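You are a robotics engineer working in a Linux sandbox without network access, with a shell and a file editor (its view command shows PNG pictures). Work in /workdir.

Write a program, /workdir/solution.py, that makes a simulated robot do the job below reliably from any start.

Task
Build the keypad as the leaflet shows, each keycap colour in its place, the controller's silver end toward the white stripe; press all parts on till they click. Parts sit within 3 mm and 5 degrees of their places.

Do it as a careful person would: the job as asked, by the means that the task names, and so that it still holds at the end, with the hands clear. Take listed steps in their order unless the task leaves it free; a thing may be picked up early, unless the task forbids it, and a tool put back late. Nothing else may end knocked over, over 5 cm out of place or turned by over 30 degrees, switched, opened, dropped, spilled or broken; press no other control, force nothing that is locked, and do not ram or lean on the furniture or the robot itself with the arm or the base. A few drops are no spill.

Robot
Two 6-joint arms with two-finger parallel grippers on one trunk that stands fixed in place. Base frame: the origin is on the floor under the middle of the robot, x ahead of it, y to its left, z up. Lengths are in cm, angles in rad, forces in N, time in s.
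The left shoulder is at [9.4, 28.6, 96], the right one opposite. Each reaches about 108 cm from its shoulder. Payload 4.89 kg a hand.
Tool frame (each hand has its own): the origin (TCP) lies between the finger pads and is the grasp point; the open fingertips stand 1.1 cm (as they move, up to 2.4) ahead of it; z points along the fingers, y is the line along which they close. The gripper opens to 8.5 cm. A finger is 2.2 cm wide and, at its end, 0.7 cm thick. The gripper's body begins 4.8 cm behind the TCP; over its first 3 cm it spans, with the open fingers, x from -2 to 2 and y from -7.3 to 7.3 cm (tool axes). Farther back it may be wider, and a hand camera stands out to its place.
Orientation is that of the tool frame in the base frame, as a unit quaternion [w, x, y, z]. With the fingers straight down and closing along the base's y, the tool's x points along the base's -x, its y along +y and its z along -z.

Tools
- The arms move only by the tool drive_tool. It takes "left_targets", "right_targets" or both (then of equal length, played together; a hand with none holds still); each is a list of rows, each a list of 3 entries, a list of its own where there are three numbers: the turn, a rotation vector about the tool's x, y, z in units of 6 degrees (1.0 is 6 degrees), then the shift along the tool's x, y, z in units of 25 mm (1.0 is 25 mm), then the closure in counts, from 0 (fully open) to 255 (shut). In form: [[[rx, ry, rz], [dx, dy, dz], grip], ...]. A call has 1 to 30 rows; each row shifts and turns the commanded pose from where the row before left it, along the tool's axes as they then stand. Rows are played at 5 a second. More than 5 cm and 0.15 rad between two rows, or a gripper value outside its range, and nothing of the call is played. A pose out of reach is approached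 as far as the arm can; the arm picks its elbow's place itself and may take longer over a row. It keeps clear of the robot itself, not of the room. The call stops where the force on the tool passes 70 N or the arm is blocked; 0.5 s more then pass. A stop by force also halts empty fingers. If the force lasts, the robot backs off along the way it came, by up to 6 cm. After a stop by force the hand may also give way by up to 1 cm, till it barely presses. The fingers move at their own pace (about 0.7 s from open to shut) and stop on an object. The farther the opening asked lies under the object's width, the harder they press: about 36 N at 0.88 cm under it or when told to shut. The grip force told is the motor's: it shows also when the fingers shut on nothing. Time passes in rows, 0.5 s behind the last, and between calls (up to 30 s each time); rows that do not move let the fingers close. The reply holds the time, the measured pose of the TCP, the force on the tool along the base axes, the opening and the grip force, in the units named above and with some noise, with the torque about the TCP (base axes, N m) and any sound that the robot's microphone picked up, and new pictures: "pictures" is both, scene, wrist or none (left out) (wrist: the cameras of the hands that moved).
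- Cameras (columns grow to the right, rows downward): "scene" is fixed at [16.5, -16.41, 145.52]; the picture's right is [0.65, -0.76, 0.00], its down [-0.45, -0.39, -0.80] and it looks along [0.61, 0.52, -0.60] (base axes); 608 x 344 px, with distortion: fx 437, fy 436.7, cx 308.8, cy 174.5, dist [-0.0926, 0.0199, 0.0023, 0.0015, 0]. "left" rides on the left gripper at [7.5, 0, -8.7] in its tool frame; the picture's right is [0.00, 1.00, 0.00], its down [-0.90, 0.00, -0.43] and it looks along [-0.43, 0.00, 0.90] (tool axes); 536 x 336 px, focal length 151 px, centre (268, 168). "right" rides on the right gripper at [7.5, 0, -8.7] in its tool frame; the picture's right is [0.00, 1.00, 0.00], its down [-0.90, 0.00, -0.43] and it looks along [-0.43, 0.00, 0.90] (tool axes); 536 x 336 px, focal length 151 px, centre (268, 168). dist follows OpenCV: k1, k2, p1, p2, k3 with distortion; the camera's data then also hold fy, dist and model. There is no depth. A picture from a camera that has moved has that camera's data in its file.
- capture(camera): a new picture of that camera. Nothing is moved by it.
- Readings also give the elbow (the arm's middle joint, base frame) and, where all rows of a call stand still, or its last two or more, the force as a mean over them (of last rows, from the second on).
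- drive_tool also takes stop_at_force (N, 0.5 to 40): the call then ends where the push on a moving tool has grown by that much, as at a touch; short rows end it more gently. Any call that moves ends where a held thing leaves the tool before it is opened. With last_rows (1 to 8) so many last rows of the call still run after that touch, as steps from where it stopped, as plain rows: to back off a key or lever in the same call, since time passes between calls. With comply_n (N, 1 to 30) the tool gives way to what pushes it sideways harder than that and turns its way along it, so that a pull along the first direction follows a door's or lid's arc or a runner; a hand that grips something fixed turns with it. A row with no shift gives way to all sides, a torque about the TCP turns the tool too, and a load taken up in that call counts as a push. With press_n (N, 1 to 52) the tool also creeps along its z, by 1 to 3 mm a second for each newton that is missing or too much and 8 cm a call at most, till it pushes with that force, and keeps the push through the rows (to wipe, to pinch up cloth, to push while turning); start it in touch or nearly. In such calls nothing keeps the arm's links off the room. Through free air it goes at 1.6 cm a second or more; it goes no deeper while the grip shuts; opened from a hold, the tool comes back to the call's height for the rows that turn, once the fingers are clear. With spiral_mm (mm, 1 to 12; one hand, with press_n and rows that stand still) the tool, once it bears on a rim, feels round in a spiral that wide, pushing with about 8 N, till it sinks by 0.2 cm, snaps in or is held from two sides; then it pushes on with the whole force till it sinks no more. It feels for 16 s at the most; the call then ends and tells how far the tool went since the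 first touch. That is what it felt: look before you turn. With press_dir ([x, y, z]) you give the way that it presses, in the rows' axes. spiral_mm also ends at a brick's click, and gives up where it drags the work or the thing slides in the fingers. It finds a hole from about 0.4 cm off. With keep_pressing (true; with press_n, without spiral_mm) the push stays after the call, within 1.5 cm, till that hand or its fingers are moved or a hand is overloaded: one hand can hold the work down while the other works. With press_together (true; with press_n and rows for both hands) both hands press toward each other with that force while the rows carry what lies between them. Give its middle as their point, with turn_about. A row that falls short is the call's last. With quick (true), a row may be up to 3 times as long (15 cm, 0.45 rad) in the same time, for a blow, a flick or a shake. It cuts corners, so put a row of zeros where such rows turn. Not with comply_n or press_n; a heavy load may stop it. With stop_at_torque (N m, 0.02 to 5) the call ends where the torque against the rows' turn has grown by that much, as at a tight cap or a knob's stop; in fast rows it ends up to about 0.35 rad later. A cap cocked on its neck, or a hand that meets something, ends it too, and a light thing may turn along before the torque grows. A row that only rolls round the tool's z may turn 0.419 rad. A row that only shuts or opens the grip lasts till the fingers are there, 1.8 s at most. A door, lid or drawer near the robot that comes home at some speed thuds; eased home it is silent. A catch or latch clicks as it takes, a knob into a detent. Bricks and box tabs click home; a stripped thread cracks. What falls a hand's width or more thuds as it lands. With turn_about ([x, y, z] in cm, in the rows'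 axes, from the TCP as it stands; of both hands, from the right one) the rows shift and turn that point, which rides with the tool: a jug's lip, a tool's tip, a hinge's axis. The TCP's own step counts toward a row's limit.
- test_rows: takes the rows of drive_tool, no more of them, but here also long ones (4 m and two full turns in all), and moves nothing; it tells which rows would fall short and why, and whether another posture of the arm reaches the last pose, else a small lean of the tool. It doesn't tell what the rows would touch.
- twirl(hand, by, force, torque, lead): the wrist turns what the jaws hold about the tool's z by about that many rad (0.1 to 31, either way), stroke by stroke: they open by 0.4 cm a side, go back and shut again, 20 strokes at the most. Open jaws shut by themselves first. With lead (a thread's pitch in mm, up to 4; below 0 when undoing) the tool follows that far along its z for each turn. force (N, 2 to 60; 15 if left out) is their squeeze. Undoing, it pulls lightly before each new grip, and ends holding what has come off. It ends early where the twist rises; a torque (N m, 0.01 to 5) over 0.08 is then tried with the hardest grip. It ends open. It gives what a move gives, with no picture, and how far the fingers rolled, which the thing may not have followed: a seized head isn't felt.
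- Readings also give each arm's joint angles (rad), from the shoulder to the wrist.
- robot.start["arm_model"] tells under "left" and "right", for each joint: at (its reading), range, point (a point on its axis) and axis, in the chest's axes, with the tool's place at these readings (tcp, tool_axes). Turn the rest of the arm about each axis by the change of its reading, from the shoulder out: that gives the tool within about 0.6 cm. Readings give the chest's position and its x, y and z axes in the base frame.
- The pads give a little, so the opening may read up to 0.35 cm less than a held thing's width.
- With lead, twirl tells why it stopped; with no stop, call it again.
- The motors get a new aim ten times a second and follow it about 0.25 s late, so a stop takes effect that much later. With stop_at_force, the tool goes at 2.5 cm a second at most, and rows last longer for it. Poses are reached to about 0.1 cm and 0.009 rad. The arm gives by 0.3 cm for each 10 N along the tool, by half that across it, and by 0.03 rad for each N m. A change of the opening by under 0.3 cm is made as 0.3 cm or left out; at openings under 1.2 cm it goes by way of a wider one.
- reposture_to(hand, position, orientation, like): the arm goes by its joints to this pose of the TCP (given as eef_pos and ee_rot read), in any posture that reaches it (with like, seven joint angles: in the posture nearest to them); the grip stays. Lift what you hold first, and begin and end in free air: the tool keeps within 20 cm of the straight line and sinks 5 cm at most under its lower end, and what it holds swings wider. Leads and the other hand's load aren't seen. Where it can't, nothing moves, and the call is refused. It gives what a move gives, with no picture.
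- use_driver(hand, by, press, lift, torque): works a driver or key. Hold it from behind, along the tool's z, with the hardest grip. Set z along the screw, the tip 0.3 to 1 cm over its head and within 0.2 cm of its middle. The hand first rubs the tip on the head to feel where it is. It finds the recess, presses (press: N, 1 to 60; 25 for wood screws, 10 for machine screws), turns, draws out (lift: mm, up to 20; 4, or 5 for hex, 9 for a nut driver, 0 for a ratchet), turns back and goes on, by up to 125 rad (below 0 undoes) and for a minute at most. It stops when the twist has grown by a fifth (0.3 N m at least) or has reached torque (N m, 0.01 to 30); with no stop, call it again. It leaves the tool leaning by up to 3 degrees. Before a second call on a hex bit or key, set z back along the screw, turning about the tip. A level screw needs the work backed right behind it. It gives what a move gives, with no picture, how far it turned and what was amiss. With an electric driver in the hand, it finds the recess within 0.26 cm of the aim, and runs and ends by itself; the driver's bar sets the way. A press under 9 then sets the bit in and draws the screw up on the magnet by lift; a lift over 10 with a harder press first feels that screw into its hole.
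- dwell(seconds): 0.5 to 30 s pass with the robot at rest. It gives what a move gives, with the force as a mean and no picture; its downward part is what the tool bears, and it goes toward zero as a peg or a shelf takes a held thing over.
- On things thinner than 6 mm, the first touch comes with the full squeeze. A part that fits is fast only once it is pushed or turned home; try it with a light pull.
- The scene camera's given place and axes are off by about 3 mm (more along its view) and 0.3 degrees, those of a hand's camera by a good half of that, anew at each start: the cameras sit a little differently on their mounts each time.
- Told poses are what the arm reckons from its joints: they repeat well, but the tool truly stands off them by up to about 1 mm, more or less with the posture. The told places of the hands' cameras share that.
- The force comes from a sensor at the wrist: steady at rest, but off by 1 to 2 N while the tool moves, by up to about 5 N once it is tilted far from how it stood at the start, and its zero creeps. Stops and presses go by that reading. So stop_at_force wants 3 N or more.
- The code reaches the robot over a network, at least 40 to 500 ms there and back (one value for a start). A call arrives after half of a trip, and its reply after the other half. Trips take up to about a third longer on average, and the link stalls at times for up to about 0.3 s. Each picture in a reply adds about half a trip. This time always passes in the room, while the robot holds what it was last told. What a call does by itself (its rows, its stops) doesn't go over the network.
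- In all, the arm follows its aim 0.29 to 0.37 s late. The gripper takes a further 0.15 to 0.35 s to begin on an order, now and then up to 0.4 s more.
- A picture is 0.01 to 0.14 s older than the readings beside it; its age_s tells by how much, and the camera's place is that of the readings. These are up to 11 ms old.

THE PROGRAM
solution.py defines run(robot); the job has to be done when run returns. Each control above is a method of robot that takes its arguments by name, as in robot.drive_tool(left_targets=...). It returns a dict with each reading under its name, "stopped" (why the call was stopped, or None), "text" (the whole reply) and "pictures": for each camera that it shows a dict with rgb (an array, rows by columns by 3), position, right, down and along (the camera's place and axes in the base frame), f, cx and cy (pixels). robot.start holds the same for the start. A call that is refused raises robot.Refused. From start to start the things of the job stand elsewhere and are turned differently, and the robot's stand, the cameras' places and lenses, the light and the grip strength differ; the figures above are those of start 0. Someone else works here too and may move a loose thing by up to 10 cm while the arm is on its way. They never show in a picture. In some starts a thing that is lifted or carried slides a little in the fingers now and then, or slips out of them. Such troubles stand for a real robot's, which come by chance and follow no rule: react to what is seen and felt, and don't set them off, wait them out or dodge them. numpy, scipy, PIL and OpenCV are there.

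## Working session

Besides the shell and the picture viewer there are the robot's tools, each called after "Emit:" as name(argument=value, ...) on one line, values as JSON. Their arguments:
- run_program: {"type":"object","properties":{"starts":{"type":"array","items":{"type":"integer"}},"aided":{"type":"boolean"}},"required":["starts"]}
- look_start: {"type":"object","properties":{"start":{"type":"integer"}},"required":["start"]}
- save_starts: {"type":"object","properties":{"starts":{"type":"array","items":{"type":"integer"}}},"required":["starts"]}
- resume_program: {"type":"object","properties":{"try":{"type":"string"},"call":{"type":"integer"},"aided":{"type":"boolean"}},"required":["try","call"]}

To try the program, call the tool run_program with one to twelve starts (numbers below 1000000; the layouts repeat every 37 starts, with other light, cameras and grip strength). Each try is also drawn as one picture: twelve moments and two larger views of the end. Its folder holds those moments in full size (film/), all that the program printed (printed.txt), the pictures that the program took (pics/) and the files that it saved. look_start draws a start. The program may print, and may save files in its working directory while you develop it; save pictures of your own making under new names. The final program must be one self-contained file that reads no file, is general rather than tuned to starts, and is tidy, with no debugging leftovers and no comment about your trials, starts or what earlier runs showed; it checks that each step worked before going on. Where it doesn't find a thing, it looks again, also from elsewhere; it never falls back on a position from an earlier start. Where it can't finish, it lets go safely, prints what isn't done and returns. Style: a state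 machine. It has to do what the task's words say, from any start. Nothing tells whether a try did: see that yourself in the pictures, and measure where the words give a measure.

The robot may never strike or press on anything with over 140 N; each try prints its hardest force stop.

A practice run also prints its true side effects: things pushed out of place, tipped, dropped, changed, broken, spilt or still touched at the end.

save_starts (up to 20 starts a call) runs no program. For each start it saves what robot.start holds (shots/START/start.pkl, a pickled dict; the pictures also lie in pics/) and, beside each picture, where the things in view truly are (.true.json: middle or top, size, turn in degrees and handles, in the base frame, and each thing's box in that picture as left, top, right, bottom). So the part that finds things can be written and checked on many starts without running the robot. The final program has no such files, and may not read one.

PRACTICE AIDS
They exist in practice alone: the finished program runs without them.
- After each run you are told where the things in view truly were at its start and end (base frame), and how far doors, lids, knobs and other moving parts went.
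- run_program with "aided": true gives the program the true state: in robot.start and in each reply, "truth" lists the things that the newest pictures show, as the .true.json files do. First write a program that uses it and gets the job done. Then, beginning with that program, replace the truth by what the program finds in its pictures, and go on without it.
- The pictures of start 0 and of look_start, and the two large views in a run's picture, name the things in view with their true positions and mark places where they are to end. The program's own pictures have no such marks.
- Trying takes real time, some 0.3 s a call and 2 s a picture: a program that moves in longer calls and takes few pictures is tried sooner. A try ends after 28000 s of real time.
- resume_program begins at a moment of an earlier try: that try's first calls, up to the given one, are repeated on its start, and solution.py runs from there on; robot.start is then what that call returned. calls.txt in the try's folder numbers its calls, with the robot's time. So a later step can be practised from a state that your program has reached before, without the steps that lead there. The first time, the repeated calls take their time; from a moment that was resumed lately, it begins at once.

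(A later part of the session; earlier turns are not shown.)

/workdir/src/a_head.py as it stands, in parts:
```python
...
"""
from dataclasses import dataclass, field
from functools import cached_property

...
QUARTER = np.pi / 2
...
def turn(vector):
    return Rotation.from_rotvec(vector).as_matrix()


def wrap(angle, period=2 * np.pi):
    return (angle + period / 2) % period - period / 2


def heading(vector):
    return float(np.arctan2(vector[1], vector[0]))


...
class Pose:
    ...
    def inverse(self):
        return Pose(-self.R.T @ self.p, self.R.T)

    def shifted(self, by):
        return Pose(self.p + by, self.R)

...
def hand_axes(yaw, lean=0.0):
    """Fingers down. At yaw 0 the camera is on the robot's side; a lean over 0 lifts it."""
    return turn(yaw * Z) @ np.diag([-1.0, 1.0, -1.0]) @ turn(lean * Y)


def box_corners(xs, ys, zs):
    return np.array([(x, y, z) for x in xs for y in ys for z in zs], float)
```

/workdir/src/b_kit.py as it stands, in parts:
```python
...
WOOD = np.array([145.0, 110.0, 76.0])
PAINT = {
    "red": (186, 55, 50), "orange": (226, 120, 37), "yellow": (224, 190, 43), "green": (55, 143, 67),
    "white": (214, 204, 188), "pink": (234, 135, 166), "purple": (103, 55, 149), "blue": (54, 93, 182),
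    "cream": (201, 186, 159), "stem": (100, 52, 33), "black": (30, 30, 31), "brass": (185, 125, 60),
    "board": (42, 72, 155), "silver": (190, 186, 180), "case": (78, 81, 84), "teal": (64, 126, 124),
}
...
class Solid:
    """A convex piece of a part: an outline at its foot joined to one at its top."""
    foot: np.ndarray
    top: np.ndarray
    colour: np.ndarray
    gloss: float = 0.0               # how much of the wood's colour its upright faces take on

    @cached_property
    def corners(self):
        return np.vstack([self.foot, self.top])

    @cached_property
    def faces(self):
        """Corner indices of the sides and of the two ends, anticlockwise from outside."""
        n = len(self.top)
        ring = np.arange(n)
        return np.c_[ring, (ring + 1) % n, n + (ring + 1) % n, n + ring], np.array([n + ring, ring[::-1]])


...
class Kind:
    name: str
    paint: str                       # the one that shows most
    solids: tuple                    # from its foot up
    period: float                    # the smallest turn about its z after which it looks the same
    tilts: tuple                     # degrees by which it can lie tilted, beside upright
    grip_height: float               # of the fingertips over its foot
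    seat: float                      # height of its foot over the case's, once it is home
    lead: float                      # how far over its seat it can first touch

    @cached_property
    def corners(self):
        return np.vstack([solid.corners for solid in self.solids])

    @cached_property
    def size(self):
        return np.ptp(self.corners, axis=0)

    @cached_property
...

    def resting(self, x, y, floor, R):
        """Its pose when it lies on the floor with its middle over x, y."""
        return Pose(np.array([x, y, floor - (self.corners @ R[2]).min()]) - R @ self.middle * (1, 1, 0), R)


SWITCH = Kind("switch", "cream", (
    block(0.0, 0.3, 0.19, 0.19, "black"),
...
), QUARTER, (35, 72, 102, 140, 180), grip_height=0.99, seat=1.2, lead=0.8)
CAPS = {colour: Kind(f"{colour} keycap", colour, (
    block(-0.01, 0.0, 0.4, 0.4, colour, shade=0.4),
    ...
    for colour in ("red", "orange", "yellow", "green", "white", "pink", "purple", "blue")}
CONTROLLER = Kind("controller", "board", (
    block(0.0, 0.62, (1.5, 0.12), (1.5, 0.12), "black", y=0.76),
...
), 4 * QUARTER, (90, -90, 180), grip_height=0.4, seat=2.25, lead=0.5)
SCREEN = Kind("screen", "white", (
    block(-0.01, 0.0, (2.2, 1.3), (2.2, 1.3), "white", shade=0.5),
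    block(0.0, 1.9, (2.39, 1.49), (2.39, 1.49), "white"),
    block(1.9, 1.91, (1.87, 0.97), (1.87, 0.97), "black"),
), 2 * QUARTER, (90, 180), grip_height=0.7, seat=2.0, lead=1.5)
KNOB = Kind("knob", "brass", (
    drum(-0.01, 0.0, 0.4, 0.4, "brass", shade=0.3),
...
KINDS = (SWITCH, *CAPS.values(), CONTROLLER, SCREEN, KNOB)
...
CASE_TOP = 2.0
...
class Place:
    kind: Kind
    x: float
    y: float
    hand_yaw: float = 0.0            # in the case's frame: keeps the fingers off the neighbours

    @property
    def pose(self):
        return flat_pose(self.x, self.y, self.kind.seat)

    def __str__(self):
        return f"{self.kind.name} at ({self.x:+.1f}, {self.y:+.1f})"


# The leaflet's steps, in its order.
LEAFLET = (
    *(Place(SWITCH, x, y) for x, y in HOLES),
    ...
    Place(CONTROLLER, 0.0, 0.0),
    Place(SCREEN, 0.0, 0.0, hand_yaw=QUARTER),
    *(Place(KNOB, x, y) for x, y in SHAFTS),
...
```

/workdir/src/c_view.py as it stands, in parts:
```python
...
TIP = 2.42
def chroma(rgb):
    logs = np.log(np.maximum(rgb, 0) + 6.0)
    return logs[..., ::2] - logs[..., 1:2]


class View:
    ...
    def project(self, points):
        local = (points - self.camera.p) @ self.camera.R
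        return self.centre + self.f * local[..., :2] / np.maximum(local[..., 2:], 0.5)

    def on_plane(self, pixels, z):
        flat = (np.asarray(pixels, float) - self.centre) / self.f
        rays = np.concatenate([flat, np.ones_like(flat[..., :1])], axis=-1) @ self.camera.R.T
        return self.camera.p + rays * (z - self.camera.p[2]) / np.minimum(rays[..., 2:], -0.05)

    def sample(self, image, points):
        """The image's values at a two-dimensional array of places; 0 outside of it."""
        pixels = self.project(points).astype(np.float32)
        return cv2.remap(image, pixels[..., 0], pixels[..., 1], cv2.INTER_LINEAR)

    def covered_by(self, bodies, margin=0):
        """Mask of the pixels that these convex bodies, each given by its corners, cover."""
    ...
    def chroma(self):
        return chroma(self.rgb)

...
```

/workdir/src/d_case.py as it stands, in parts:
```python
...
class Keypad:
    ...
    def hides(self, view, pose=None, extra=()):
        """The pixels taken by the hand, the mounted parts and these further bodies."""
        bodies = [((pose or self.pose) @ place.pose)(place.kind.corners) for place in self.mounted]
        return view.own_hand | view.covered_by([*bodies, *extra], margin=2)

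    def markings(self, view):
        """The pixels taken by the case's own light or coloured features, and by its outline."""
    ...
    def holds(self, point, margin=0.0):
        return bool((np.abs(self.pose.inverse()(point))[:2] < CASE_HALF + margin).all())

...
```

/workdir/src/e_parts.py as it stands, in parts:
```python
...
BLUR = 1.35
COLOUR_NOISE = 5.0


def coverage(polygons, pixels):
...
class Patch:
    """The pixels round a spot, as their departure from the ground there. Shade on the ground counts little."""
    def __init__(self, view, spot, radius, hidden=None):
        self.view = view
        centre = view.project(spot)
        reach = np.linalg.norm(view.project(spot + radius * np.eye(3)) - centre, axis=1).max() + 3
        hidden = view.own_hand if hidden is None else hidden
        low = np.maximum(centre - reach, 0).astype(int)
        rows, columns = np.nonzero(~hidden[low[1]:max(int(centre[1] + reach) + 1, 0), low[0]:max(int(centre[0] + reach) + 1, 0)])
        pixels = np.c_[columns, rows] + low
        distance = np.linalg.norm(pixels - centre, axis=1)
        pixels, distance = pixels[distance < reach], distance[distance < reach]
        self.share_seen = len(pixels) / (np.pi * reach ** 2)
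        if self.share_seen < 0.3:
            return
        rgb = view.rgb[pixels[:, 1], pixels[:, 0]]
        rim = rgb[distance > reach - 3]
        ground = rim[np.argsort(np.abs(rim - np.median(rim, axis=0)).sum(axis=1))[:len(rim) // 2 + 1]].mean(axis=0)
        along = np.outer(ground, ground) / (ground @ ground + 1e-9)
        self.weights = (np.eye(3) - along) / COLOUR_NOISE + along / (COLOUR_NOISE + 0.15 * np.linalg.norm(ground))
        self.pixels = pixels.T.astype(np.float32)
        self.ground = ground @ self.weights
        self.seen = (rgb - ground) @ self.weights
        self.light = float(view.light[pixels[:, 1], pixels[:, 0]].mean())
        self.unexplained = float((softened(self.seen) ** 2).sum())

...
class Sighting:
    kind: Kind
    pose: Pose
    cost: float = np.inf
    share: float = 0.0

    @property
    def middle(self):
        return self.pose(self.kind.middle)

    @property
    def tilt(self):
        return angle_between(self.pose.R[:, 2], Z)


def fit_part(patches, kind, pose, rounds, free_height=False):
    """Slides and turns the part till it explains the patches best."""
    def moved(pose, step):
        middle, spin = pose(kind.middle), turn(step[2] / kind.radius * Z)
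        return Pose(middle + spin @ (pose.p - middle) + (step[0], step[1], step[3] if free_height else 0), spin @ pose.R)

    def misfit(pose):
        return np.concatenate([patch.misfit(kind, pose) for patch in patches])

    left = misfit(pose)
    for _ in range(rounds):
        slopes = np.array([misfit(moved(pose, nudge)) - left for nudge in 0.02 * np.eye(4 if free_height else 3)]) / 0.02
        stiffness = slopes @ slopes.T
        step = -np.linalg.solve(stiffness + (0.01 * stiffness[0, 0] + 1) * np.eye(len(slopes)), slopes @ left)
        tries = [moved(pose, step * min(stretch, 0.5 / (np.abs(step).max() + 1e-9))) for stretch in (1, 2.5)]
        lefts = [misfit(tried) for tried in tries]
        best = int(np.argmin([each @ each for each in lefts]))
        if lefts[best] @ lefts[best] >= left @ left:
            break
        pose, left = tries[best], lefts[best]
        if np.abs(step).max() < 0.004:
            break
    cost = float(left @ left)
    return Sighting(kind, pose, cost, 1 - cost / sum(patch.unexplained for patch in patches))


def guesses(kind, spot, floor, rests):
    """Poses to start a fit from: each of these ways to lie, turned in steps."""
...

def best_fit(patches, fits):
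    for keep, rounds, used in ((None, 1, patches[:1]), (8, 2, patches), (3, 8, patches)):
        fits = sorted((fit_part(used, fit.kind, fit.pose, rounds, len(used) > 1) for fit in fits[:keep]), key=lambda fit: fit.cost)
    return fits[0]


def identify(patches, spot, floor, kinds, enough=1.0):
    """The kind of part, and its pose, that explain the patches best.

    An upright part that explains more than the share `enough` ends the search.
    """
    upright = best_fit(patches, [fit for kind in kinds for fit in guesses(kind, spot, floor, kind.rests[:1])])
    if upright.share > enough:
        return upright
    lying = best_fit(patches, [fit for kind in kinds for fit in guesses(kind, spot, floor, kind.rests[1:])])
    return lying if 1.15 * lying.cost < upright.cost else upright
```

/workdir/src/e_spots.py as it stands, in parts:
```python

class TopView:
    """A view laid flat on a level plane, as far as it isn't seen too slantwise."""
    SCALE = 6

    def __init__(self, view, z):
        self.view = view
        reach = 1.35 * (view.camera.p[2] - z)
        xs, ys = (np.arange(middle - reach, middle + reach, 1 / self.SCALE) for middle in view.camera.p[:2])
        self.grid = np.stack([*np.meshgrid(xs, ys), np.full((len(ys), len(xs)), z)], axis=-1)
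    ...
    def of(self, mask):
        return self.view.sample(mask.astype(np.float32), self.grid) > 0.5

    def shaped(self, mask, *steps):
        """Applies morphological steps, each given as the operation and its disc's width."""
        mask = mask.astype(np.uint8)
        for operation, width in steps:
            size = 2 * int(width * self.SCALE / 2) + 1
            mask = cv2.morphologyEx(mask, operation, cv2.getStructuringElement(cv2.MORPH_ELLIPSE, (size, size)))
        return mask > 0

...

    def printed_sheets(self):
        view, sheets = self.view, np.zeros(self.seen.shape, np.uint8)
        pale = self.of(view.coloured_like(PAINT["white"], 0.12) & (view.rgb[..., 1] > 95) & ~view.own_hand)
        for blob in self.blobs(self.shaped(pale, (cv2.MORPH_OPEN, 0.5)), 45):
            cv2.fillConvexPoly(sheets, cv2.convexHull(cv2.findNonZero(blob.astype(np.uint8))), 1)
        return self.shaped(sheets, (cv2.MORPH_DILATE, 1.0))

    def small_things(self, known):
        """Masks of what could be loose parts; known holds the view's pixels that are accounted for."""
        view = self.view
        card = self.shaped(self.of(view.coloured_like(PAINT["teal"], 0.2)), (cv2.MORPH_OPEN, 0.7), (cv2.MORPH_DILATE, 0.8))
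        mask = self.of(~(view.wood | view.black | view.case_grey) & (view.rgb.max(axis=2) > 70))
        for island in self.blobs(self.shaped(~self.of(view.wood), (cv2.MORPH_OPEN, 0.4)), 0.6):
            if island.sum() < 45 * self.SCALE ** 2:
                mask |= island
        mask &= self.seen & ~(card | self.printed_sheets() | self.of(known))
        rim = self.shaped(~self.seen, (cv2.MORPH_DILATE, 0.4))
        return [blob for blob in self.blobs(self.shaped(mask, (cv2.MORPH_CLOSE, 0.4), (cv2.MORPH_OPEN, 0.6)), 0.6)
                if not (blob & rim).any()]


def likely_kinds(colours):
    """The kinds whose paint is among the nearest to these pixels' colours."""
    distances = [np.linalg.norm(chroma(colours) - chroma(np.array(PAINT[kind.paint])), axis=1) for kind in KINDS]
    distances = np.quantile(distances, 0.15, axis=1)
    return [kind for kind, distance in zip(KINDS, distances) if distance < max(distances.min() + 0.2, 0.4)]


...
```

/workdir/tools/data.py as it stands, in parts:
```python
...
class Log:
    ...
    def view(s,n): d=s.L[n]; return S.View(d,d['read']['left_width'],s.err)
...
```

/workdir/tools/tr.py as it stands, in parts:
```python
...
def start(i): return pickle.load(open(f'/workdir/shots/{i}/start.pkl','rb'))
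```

```bash
cd /workdir && python - <<'E'
s=open('src/a_head.py').read()
s=s.replace("from dataclasses import dataclass, field\n","from collections import Counter\nfrom dataclasses import dataclass, field\nfrom enum import Enum, auto\n")
s=s.replace('''def box_corners(''','''def hand_yaw(R):
    return wrap(heading(R[:, 1]) - QUARTER)


def hand_lean(R):
    return float(np.arctan2(R[2, 0], -R[2, 2]))


def box_corners(''')
open('src/a_head.py','w').write(s)

s=open('src/b_kit.py').read()
s=s.replace('''    paint: str                       # the one that shows most
''','''    paints: tuple                    # the ones that catch the eye
''').replace('Kind("switch", "cream", (','Kind("switch", ("cream", "stem"), (').replace('keycap", colour, (','keycap", (colour,), (').replace('"controller", "board", (','"controller", ("board", "silver"), (').replace('"screen", "white", (','"screen", ("white",), (').replace('"knob", "brass", (','"knob", ("brass",), (')
s=s.replace('''    def resting(self''','''    @cached_property
    def likenesses(self):
        """The turns about its z that leave it the same."""
        return [Pose(np.zeros(3), turn(angle * Z)) for angle in np.arange(0, 6.28, self.period or np.pi / 12)]

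    def resting(self''')
s=s.replace('''    lead: float                      # how far over its seat it can first touch
''','''    lead: float                      # how far over its seat it can first touch
    hand_yaw: float = 0.0            # how it is held, so that the fingers miss its neighbours on the case
''').replace("seat=2.0, lead=1.5)","seat=2.0, lead=1.5, hand_yaw=QUARTER)").replace("    hand_yaw: float = 0.0            # in the case's frame: keeps the fingers off the neighbours\n","").replace("Place(SCREEN, 0.0, 0.0, hand_yaw=QUARTER)","Place(SCREEN, 0.0, 0.0)")
s=s.replace('''    @cached_property
    def likenesses(''','''    @cached_property
    def mounting_hand(self):
        """The tool's pose in the part's frame when it is pressed on."""
        return Pose((self.grip_height + TIP) * Z, hand_axes(self.hand_yaw))

    @cached_property
    def likenesses(''')
open('src/b_kit.py','w').write(s)

s=open('src/e_parts.py').read()
s=s.replace("def best_fit(patches, fits):","def best_fit(patches, fits, free_height):").replace("rounds, len(used) > 1) for fit in fits[:keep]), key=lambda fit: fit.cost)","rounds, free_height and len(used) > 1) for fit in fits[:keep]),\n                      key=lambda fit: fit.cost)")
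s=s.replace("kinds, enough=1.0):","kinds, enough=1.0, free_height=False):").replace("kind.rests[:1])])","kind.rests[:1])], free_height)").replace("kind.rests[1:])])","kind.rests[1:])], free_height)")
s=s.replace('''    @property
    def tilt(self):''','''    @property
    def corners(self):
        return self.pose(self.kind.corners)

    @property
    def floor(self):
        return self.corners[:, 2].min()

    @property
    def tilt(self):''')
open('src/e_parts.py','w').write(s)

s=open('src/e_spots.py').read()
a=s.index('def likely_kinds'); 
s=s[:a]+'''def likely_kinds(colours, radius):
    """The kinds that a blob with these pixels and this radius could be."""
    def distance(paint):
        return np.quantile(np.linalg.norm(chroma(colours) - chroma(np.array(PAINT[paint])), axis=1), 0.15)

    distances = {kind: min(map(distance, kind.paints)) for kind in KINDS if kind.radius < 2 * radius + 0.2}
    return [kind for kind, each in distances.items() if each < max(min(distances.values()) + 0.2, 0.4)]


def find_parts(view, keypad, near=None, enough=0.65):
    """The loose parts that the view shows, or only those near a place."""
    bench_z = keypad.pose.p[2]
    top, hidden = TopView(view, bench_z + 0.8), keypad.hides(view)
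    colours = view.sample(view.rgb, top.grid)
    found = []
    for blob in top.small_things(hidden | keypad.markings(view)):
        middle = top.grid[blob].mean(axis=0)
        radius, pixel = np.linalg.norm(top.grid[blob] - middle, axis=1).max(), view.project(middle)
        floor = bench_z + (CASE_TOP if keypad.holds(view.on_plane(pixel, bench_z + CASE_TOP + 0.8)) else 0.0)
        spot, kinds = view.on_plane(pixel, floor + 0.8), likely_kinds(colours[blob], radius)
        if kinds and radius < 5 and (near is None or np.linalg.norm((spot - near)[:2]) < 2.5):
            patch = Patch(view, spot, max(radius, 1.4), hidden)
            if patch.share_seen > 0.3:
                found.append(identify([patch], spot, floor, kinds, enough))
    return [part for part in found if part.share > LEAST_SHARE]


def study(views, part, keypad):
    """Works out from two views how a part lies, and how high, if it isn't on the bare bench."""
    first, second = views
    ray = part.middle - first.camera.p
    others = [other for other in find_parts(second, keypad, near=part.middle) if other.kind is part.kind]
    if not others:
        return part
    other_ray = min(others, key=lambda other: np.linalg.norm(other.middle - part.middle)).middle - second.camera.p
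    along = np.linalg.lstsq(np.c_[ray, -other_ray], second.camera.p - first.camera.p, rcond=None)[0]
    spot = part.middle if part.on_wood else first.camera.p + along[0] * ray
    patches = [Patch(view, spot, part.kind.radius + 0.2, keypad.hides(view)) for view in views]
    if min(patch.share_seen for patch in patches) <= 0.3:
        return part
    return identify(patches, spot, part.floor + spot[2] - part.middle[2], [part.kind], free_height=not part.on_wood)
'''
s=s.replace('''    def printed_sheets(self):''','''    def bench(self):
        wood = self.shaped(self.of(self.view.wood), (cv2.MORPH_OPEN, 1.0))
        return self.shaped(hull_of(wood), (cv2.MORPH_DILATE, 3.0))

    def printed_sheets(self):''')
s=s.replace('''        view, sheets = self.view, np.zeros(self.seen.shape, np.uint8)
''','''        view, sheets = self.view, np.zeros(self.seen.shape, bool)
''').replace("            cv2.fillConvexPoly(sheets, cv2.convexHull(cv2.findNonZero(blob.astype(np.uint8))), 1)\n","            sheets |= hull_of(blob)\n")
s=s.replace('''class TopView:''','''def hull_of(mask):
    hull = np.zeros(mask.shape, np.uint8)
    if mask.any():
        cv2.fillConvexPoly(hull, cv2.convexHull(cv2.findNonZero(mask.astype(np.uint8))), 1)
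    return hull > 0


class TopView:''')
s=s.replace("mask &= self.seen & ~(card","mask &= self.seen & self.bench() & ~(card")
open('src/e_spots.py','w').write(s)
s=open('src/e_parts.py').read()
s=s.replace("COLOUR_NOISE = 5.0\n","COLOUR_NOISE = 5.0\nLEAST_SHARE = 0.45\n")
s=s.replace("        self.pixels = pixels.T","        self.on_wood = bool(np.linalg.norm(chroma(ground) - chroma(WOOD)) < 0.14)\n        self.pixels = pixels.T")
s=s.replace("    share: float = 0.0\n","    share: float = 0.0               # how much of what was seen there it explains\n    on_wood: bool = True\n")
s=s.replace("for patch in patches))\n\n\ndef guesses","for patch in patches), patches[0].on_wood)\n\n\ndef guesses")
open('src/e_parts.py','w').write(s)
E
cat > src/f_arm.py <<'E'


# -------------------------------------------------------------------- the arm

ROW_TURN, ROW_SHIFT = np.radians(6), 2.5
SHOULDER = np.array([6.0, 42.0, 96.0])


def counts(opening):
    return int(np.clip(round((8.52 - opening) / 0.0333), 0, 255))


def reachable(tool):
    """Whether the left arm is long enough for this pose, and its wrist turns that far."""
    wrist = tool.p - 24.2 * tool.R[:, 2] - SHOULDER
    distance, bearing = np.hypot(*wrist[:2]), heading(wrist)
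    offset = np.arcsin(13.4 / distance)
    lean = np.arctan2(tool.R[:, 2] @ turn((bearing + offset) * Z)[:, 0], -tool.R[2, 2])
    length = np.hypot(distance * np.cos(offset) - 10 * np.cos(lean), wrist[2] - 10 * np.sin(lean))
    yaw = hand_yaw(tool.R)
    return length < 80.7 and max(abs(yaw), abs(yaw - bearing - offset)) < np.radians(150)


class Arm:
    """Moves one hand through poses given in the base frame."""

    def __init__(self, robot, side):
        self.robot, self.side = robot, side
        self.reading = robot.start
        self.aim = self.pose
        self.grip = counts(self.opening)
        self.clicked = False

    @property
    def pose(self):
        w, *xyz = self.reading[f"{self.side}_ee_rot"]
        return Pose(np.array(self.reading[f"{self.side}_eef_pos"], float), Rotation.from_quat([*xyz, w]).as_matrix())

    @property
    def opening(self):
        return self.reading[f"{self.side}_width"]

    def rows_to(self, start, end, step):
        spin = Rotation.from_matrix(start.R.T @ end.R).as_rotvec()
        count = int(np.ceil(max(np.linalg.norm(end.p - start.p) / step, np.linalg.norm(spin) / 0.14, 1)))
        return [[(spin / count / ROW_TURN).tolist(),
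                 ((end.p - start.p) @ start.R @ turn(spin * i / count) / count / ROW_SHIFT).tolist(), self.grip]
                for i in range(count)]

    def rest(self, count):
        return [[[0, 0, 0], [0, 0, 0], self.grip]] * count

    def play(self, rows, **options):
        for i in range(0, len(rows), 30):
            self.reading = self.robot.drive_tool(**{f"{self.side}_targets": rows[i:i + 30]}, **options)
            self.clicked |= "snap" in str(self.reading.get("heard"))
            if self.reading["stopped"]:
                break
        return self.reading["stopped"]

    def move(self, *poses, step=4.0, **options):
        """Goes through the poses on straight lines. Gives why it stopped short, if it did."""
        rows = [row for a, b in zip((self.aim, *poses), poses) for row in self.rows_to(a, b, step) + self.rest(1)]
        stopped = self.play(rows, **options)
        goal, now = poses[-1], self.pose
        lag = Rotation.from_matrix(goal.R.T @ now.R).as_rotvec()
        share = 1.0 if stopped or np.linalg.norm(now.p - goal.p) > 0.4 else 0.3
        self.aim = Pose(goal.p + share * (now.p - goal.p), goal.R @ turn(share * lag))
        return stopped

    def feel(self, goal, step=0.5):
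        """Goes toward the goal till the hand touches something. Gives how far it stayed short."""
        stopped = self.move(goal, step=step, stop_at_force=4)
        return float(np.linalg.norm(self.pose.p - goal.p)) if stopped else 0.0

    def rise(self, by):
        return self.move(self.aim.shifted(by * Z), step=3.0)

    def set_opening(self, opening):
        self.grip = counts(opening)
        self.play(self.rest(1))

    def press(self, force, rows, **options):
        self.play(self.rest(rows), press_n=force, **options)
        self.aim = self.pose
E
cat > src/g_plan.py <<'E'


# ------------------------------------------------------------ planning grasps

LEAST_LEAN, MOST_LEAN = np.radians(-30), np.radians(45)
FINGER_HALF = 1.1
FINGER_PLAY = 1.2                    # how much wider than the part the fingers open
FLOOR_GAP = 0.17                     # the least that a fingertip keeps off the floor


def hand_points(opening):
    """Points on the outside of the fingers, the knuckles and the camera, in the tool's frame."""
    gap = opening / 2
    shells = (((-1.1, 0, 1.1), (gap + 0.1, gap + 0.75), TIP), ((-1.1, 1.1), (gap + 1.1,), 1.4), ((-1.1, 1.1), (gap + 1.5,), 0.4),
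              ((-1.9, 1.9), (gap, gap + 1.4), -1.4), ((-1.3, 1.3), (gap + 2.9,), -1.8), ((-2.4, 10.0), (0.0, 3.0), -6.0))
    return np.vstack([box_corners(xs, side * np.array(ys), (z,)) for xs, ys, z in shells for side in (-1, 1)])


class Surroundings:
    """What a view shows of the things that stand on the bench round the hand."""
    STEP, REACH = 0.25, 20.0

    def __init__(self, view, keypad, ignored=()):
        self.keypad, self.bench_z = keypad, keypad.pose.p[2]
        steps = np.arange(-self.REACH, self.REACH, self.STEP)
        self.grid = np.stack([*np.meshgrid(steps, steps, indexing="ij"), np.zeros((len(steps),) * 2)], axis=-1)
        self.grid += (*view.tool.p[:2], self.bench_z)
        unknown = view.own_hand | view.covered_by(ignored, margin=2)

        def shows(mask):
            return [view.sample((mask & ~unknown).astype(np.float32), self.grid + height * Z) > 0.5 for height in (0.1, 1.1)]

        def distance_to(mask):
            mask = cv2.morphologyEx(mask.astype(np.uint8), cv2.MORPH_OPEN, np.ones((2, 2), np.uint8))
            return cv2.distanceTransform(1 - mask, cv2.DIST_L2, 5) * self.STEP

        self.room = distance_to(np.logical_and(*shows(~view.wood)))
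        self.bare_room = distance_to(~np.logical_or(*shows(view.wood)))

    def crowding(self, points):
        """How much these points of the hand would run into things: 0 if not at all."""
        cells = np.clip(np.round((points - self.grid[0, 0])[:, :2] / self.STEP).astype(int), 0, len(self.grid) - 1)
        low = points[:, 2] < self.bench_z + CASE_TOP + 0.1
        cost = (np.clip(1 - self.room[cells[:, 0], cells[:, 1]] / 0.6, 0, 1) ** 2)[low].sum()
        local = self.keypad.pose.inverse()(points)
        for place in self.keypad.mounted:
            cost += (np.abs(local - place.pose(place.kind.middle)) < place.kind.size / 2 + 0.1).all(axis=1).sum()
        return cost

    def free_spots(self, room):
        """Places on bare wood with at least this much room round them, the handiest first."""
        fit = self.bare_room >= room
        spots = self.grid[fit]
        merit = (np.minimum(self.bare_room[fit], room + 2) - 0.08 * np.linalg.norm(spots - self.grid.mean(axis=(0, 1)), axis=1)
                 - 0.5 * np.maximum(np.linalg.norm((spots - SHOULDER)[:, :2], axis=1) - 83, 0))
        return spots[np.argsort(-merit)]


@dataclass
class Grasp:
    part: Sighting
    tool: Pose
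    release_lean: float              # the hand's lean for putting the part down
    direct: bool                     # whether the part can be pressed on as it is held
    cost: float

    @property
    def hold(self):
        """The part's pose in the tool's frame."""
        return self.tool.inverse() @ self.part.pose

    @property
    def width(self):
        return float(np.ptp(self.hold(self.part.kind.corners)[:, 1]))


def mounting_poses(hold, kind, seat):
    """The tool's poses within reach that put a part so held on this seat, the least turned first."""
    tools = [seat @ likeness @ hold.inverse() for likeness in kind.likenesses]
    tools = [tool for tool in tools if abs(tool.R[:, 1] @ (seat @ kind.mounting_hand).R[:, 1]) > 0.99]
    return sorted((tool for tool in tools if reachable(tool.shifted(4 * Z))), key=lambda tool: abs(hand_yaw(tool.R)))


def direct_grasps(part, seat):
    kind, half_turn = part.kind, Pose(np.zeros(3), turn(np.pi * Z))
    for likeness in kind.likenesses if kind.period < 6 else (*kind.likenesses, half_turn):
        tool = part.pose @ likeness @ kind.mounting_hand
        lowest = tool(box_corners((-FINGER_HALF, FINGER_HALF), (0,), (TIP,)))[:, 2].min()
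        if abs(tool.R[2, 1]) < 0.05 and LEAST_LEAN < hand_lean(tool.R) < MOST_LEAN and lowest > part.floor + FLOOR_GAP:
            for mounting in mounting_poses(tool.inverse() @ part.pose, kind, seat)[:1]:
                yield Grasp(part, tool, 0.0, True, 0.3 * abs(hand_yaw(tool.R)) + 0.2 * abs(hand_yaw(mounting.R)))


def level_axes(part):
    """The level directions along which the fingers can close on the part."""
    kind = part.kind
    axes = [sign * axis for axis in np.eye(3) for sign in (1, -1)]
    if not kind.period and abs(part.pose.R[2, 2]) > 0.9:
        axes = [likeness.R[:, 0] for likeness in kind.likenesses]
    return [part.pose.R @ axis for axis in axes if abs(part.pose.R[2] @ axis) < 0.1]


def deepest_hold(part, yaw, lean, release_lean):
    """The tool's pose that takes in most of the part, with the fingers off the floor at both leans."""
    R = hand_axes(yaw, lean)
    corners = (part.corners - part.middle) @ R
    sideways = np.linspace(-0.6, 0.6, 13)
    depth = np.full(len(sideways), 0.5)
    for down in (np.array([-np.sin(each), 0, np.cos(each)]) for each in (lean, release_lean)):
        spare = (corners @ down).max() - FLOOR_GAP - FINGER_HALF * abs(down[0]) - sideways * down[0]
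        depth = np.minimum(depth, spare / down[2])
    best = np.argmax(depth - 0.2 * np.abs(sideways))
    return Pose(part.middle + R @ (sideways[best], 0, depth[best] - TIP), R), depth[best]


def regrasps(part):
    """Grasps after which the part is put down again, nearer or more upright than it was."""
    rests = np.abs(np.radians((0, *part.kind.tilts)))
    for axis in level_axes(part):
        yaw, up = wrap(heading(axis) - QUARTER), part.pose.R[:, 2]
        tilt = np.arctan2(np.cross(Z, up) @ axis, up[2]) if abs(up @ axis) < 0.1 else None
        for lean in np.linspace(LEAST_LEAN, MOST_LEAN, 11):
            turns = [0.0] if tilt is None else [np.sign(tilt) * rest - tilt for rest in rests]
            for release_lean in np.unique(np.clip(lean + np.array(turns), LEAST_LEAN, MOST_LEAN)):
                after = part.tilt if tilt is None else abs(wrap(tilt + release_lean - lean))
                rest = rests[np.argmin(np.abs(rests - after))]
                tool, depth = deepest_hold(part, yaw, lean, release_lean)
                cost = 3 + 2.5 * rest + 3 * abs(after - rest) + 0.3 * abs(yaw) + 0.5 * (lean ** 2 + release_lean ** 2) - depth
                yield Grasp(part, tool, release_lean, False, cost)


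def plan_grasp(part, seat, surroundings=None, failed=()):
    """The best way to take the part; None if it is out of reach. Tool poses that failed before are shunned."""
    def cost(grasp):
        repeats = sum(np.linalg.norm(tool.p - grasp.tool.p) < 1.5 and np.trace(tool.R.T @ grasp.tool.R) > 2.9 for tool in failed)
        crowding = surroundings.crowding(grasp.tool(hand_points(grasp.width + FINGER_PLAY))) if surroundings else 0
        return grasp.cost + crowding + 2.5 * repeats

    grasps = sorted((*direct_grasps(part, seat), *regrasps(part)), key=lambda grasp: grasp.cost)
    best, least = None, np.inf
    for grasp in grasps:
        if grasp.cost < least and reachable(grasp.tool.shifted(4 * Z)) and cost(grasp) < least:
            best, least = grasp, cost(grasp)
    return best


def release_poses(grasp, spot, seat):
    """The tool's poses that put the held part down on the spot; first those that suit the next grasp."""
    kind = grasp.part.kind
    parts = [Sighting(kind, kind.resting(*spot, hand_axes(yaw, grasp.release_lean) @ grasp.hold.R), share=1.0)
             for yaw in (0.0, QUARTER, -QUARTER)]
    parts.sort(key=lambda part: not any(reachable(next_grasp.tool) for next_grasp in direct_grasps(part, seat)))
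    tools = [part.pose @ grasp.hold.inverse() for part in parts]
    return [tool for tool in tools if reachable(tool.shifted(4 * Z))]


def looking_pose(spot, yaw):
    """A pose from which the camera sees the spot closely, just in front of the fingers."""
    for lean in np.radians((0, 12, 24, 36, 45)):
        R = hand_axes(yaw, lean)
        tool = Pose(spot - 6.6 * R[:, 2], R)
        if reachable(tool):
            return tool
    return None
E
```

```text
(no output)
```

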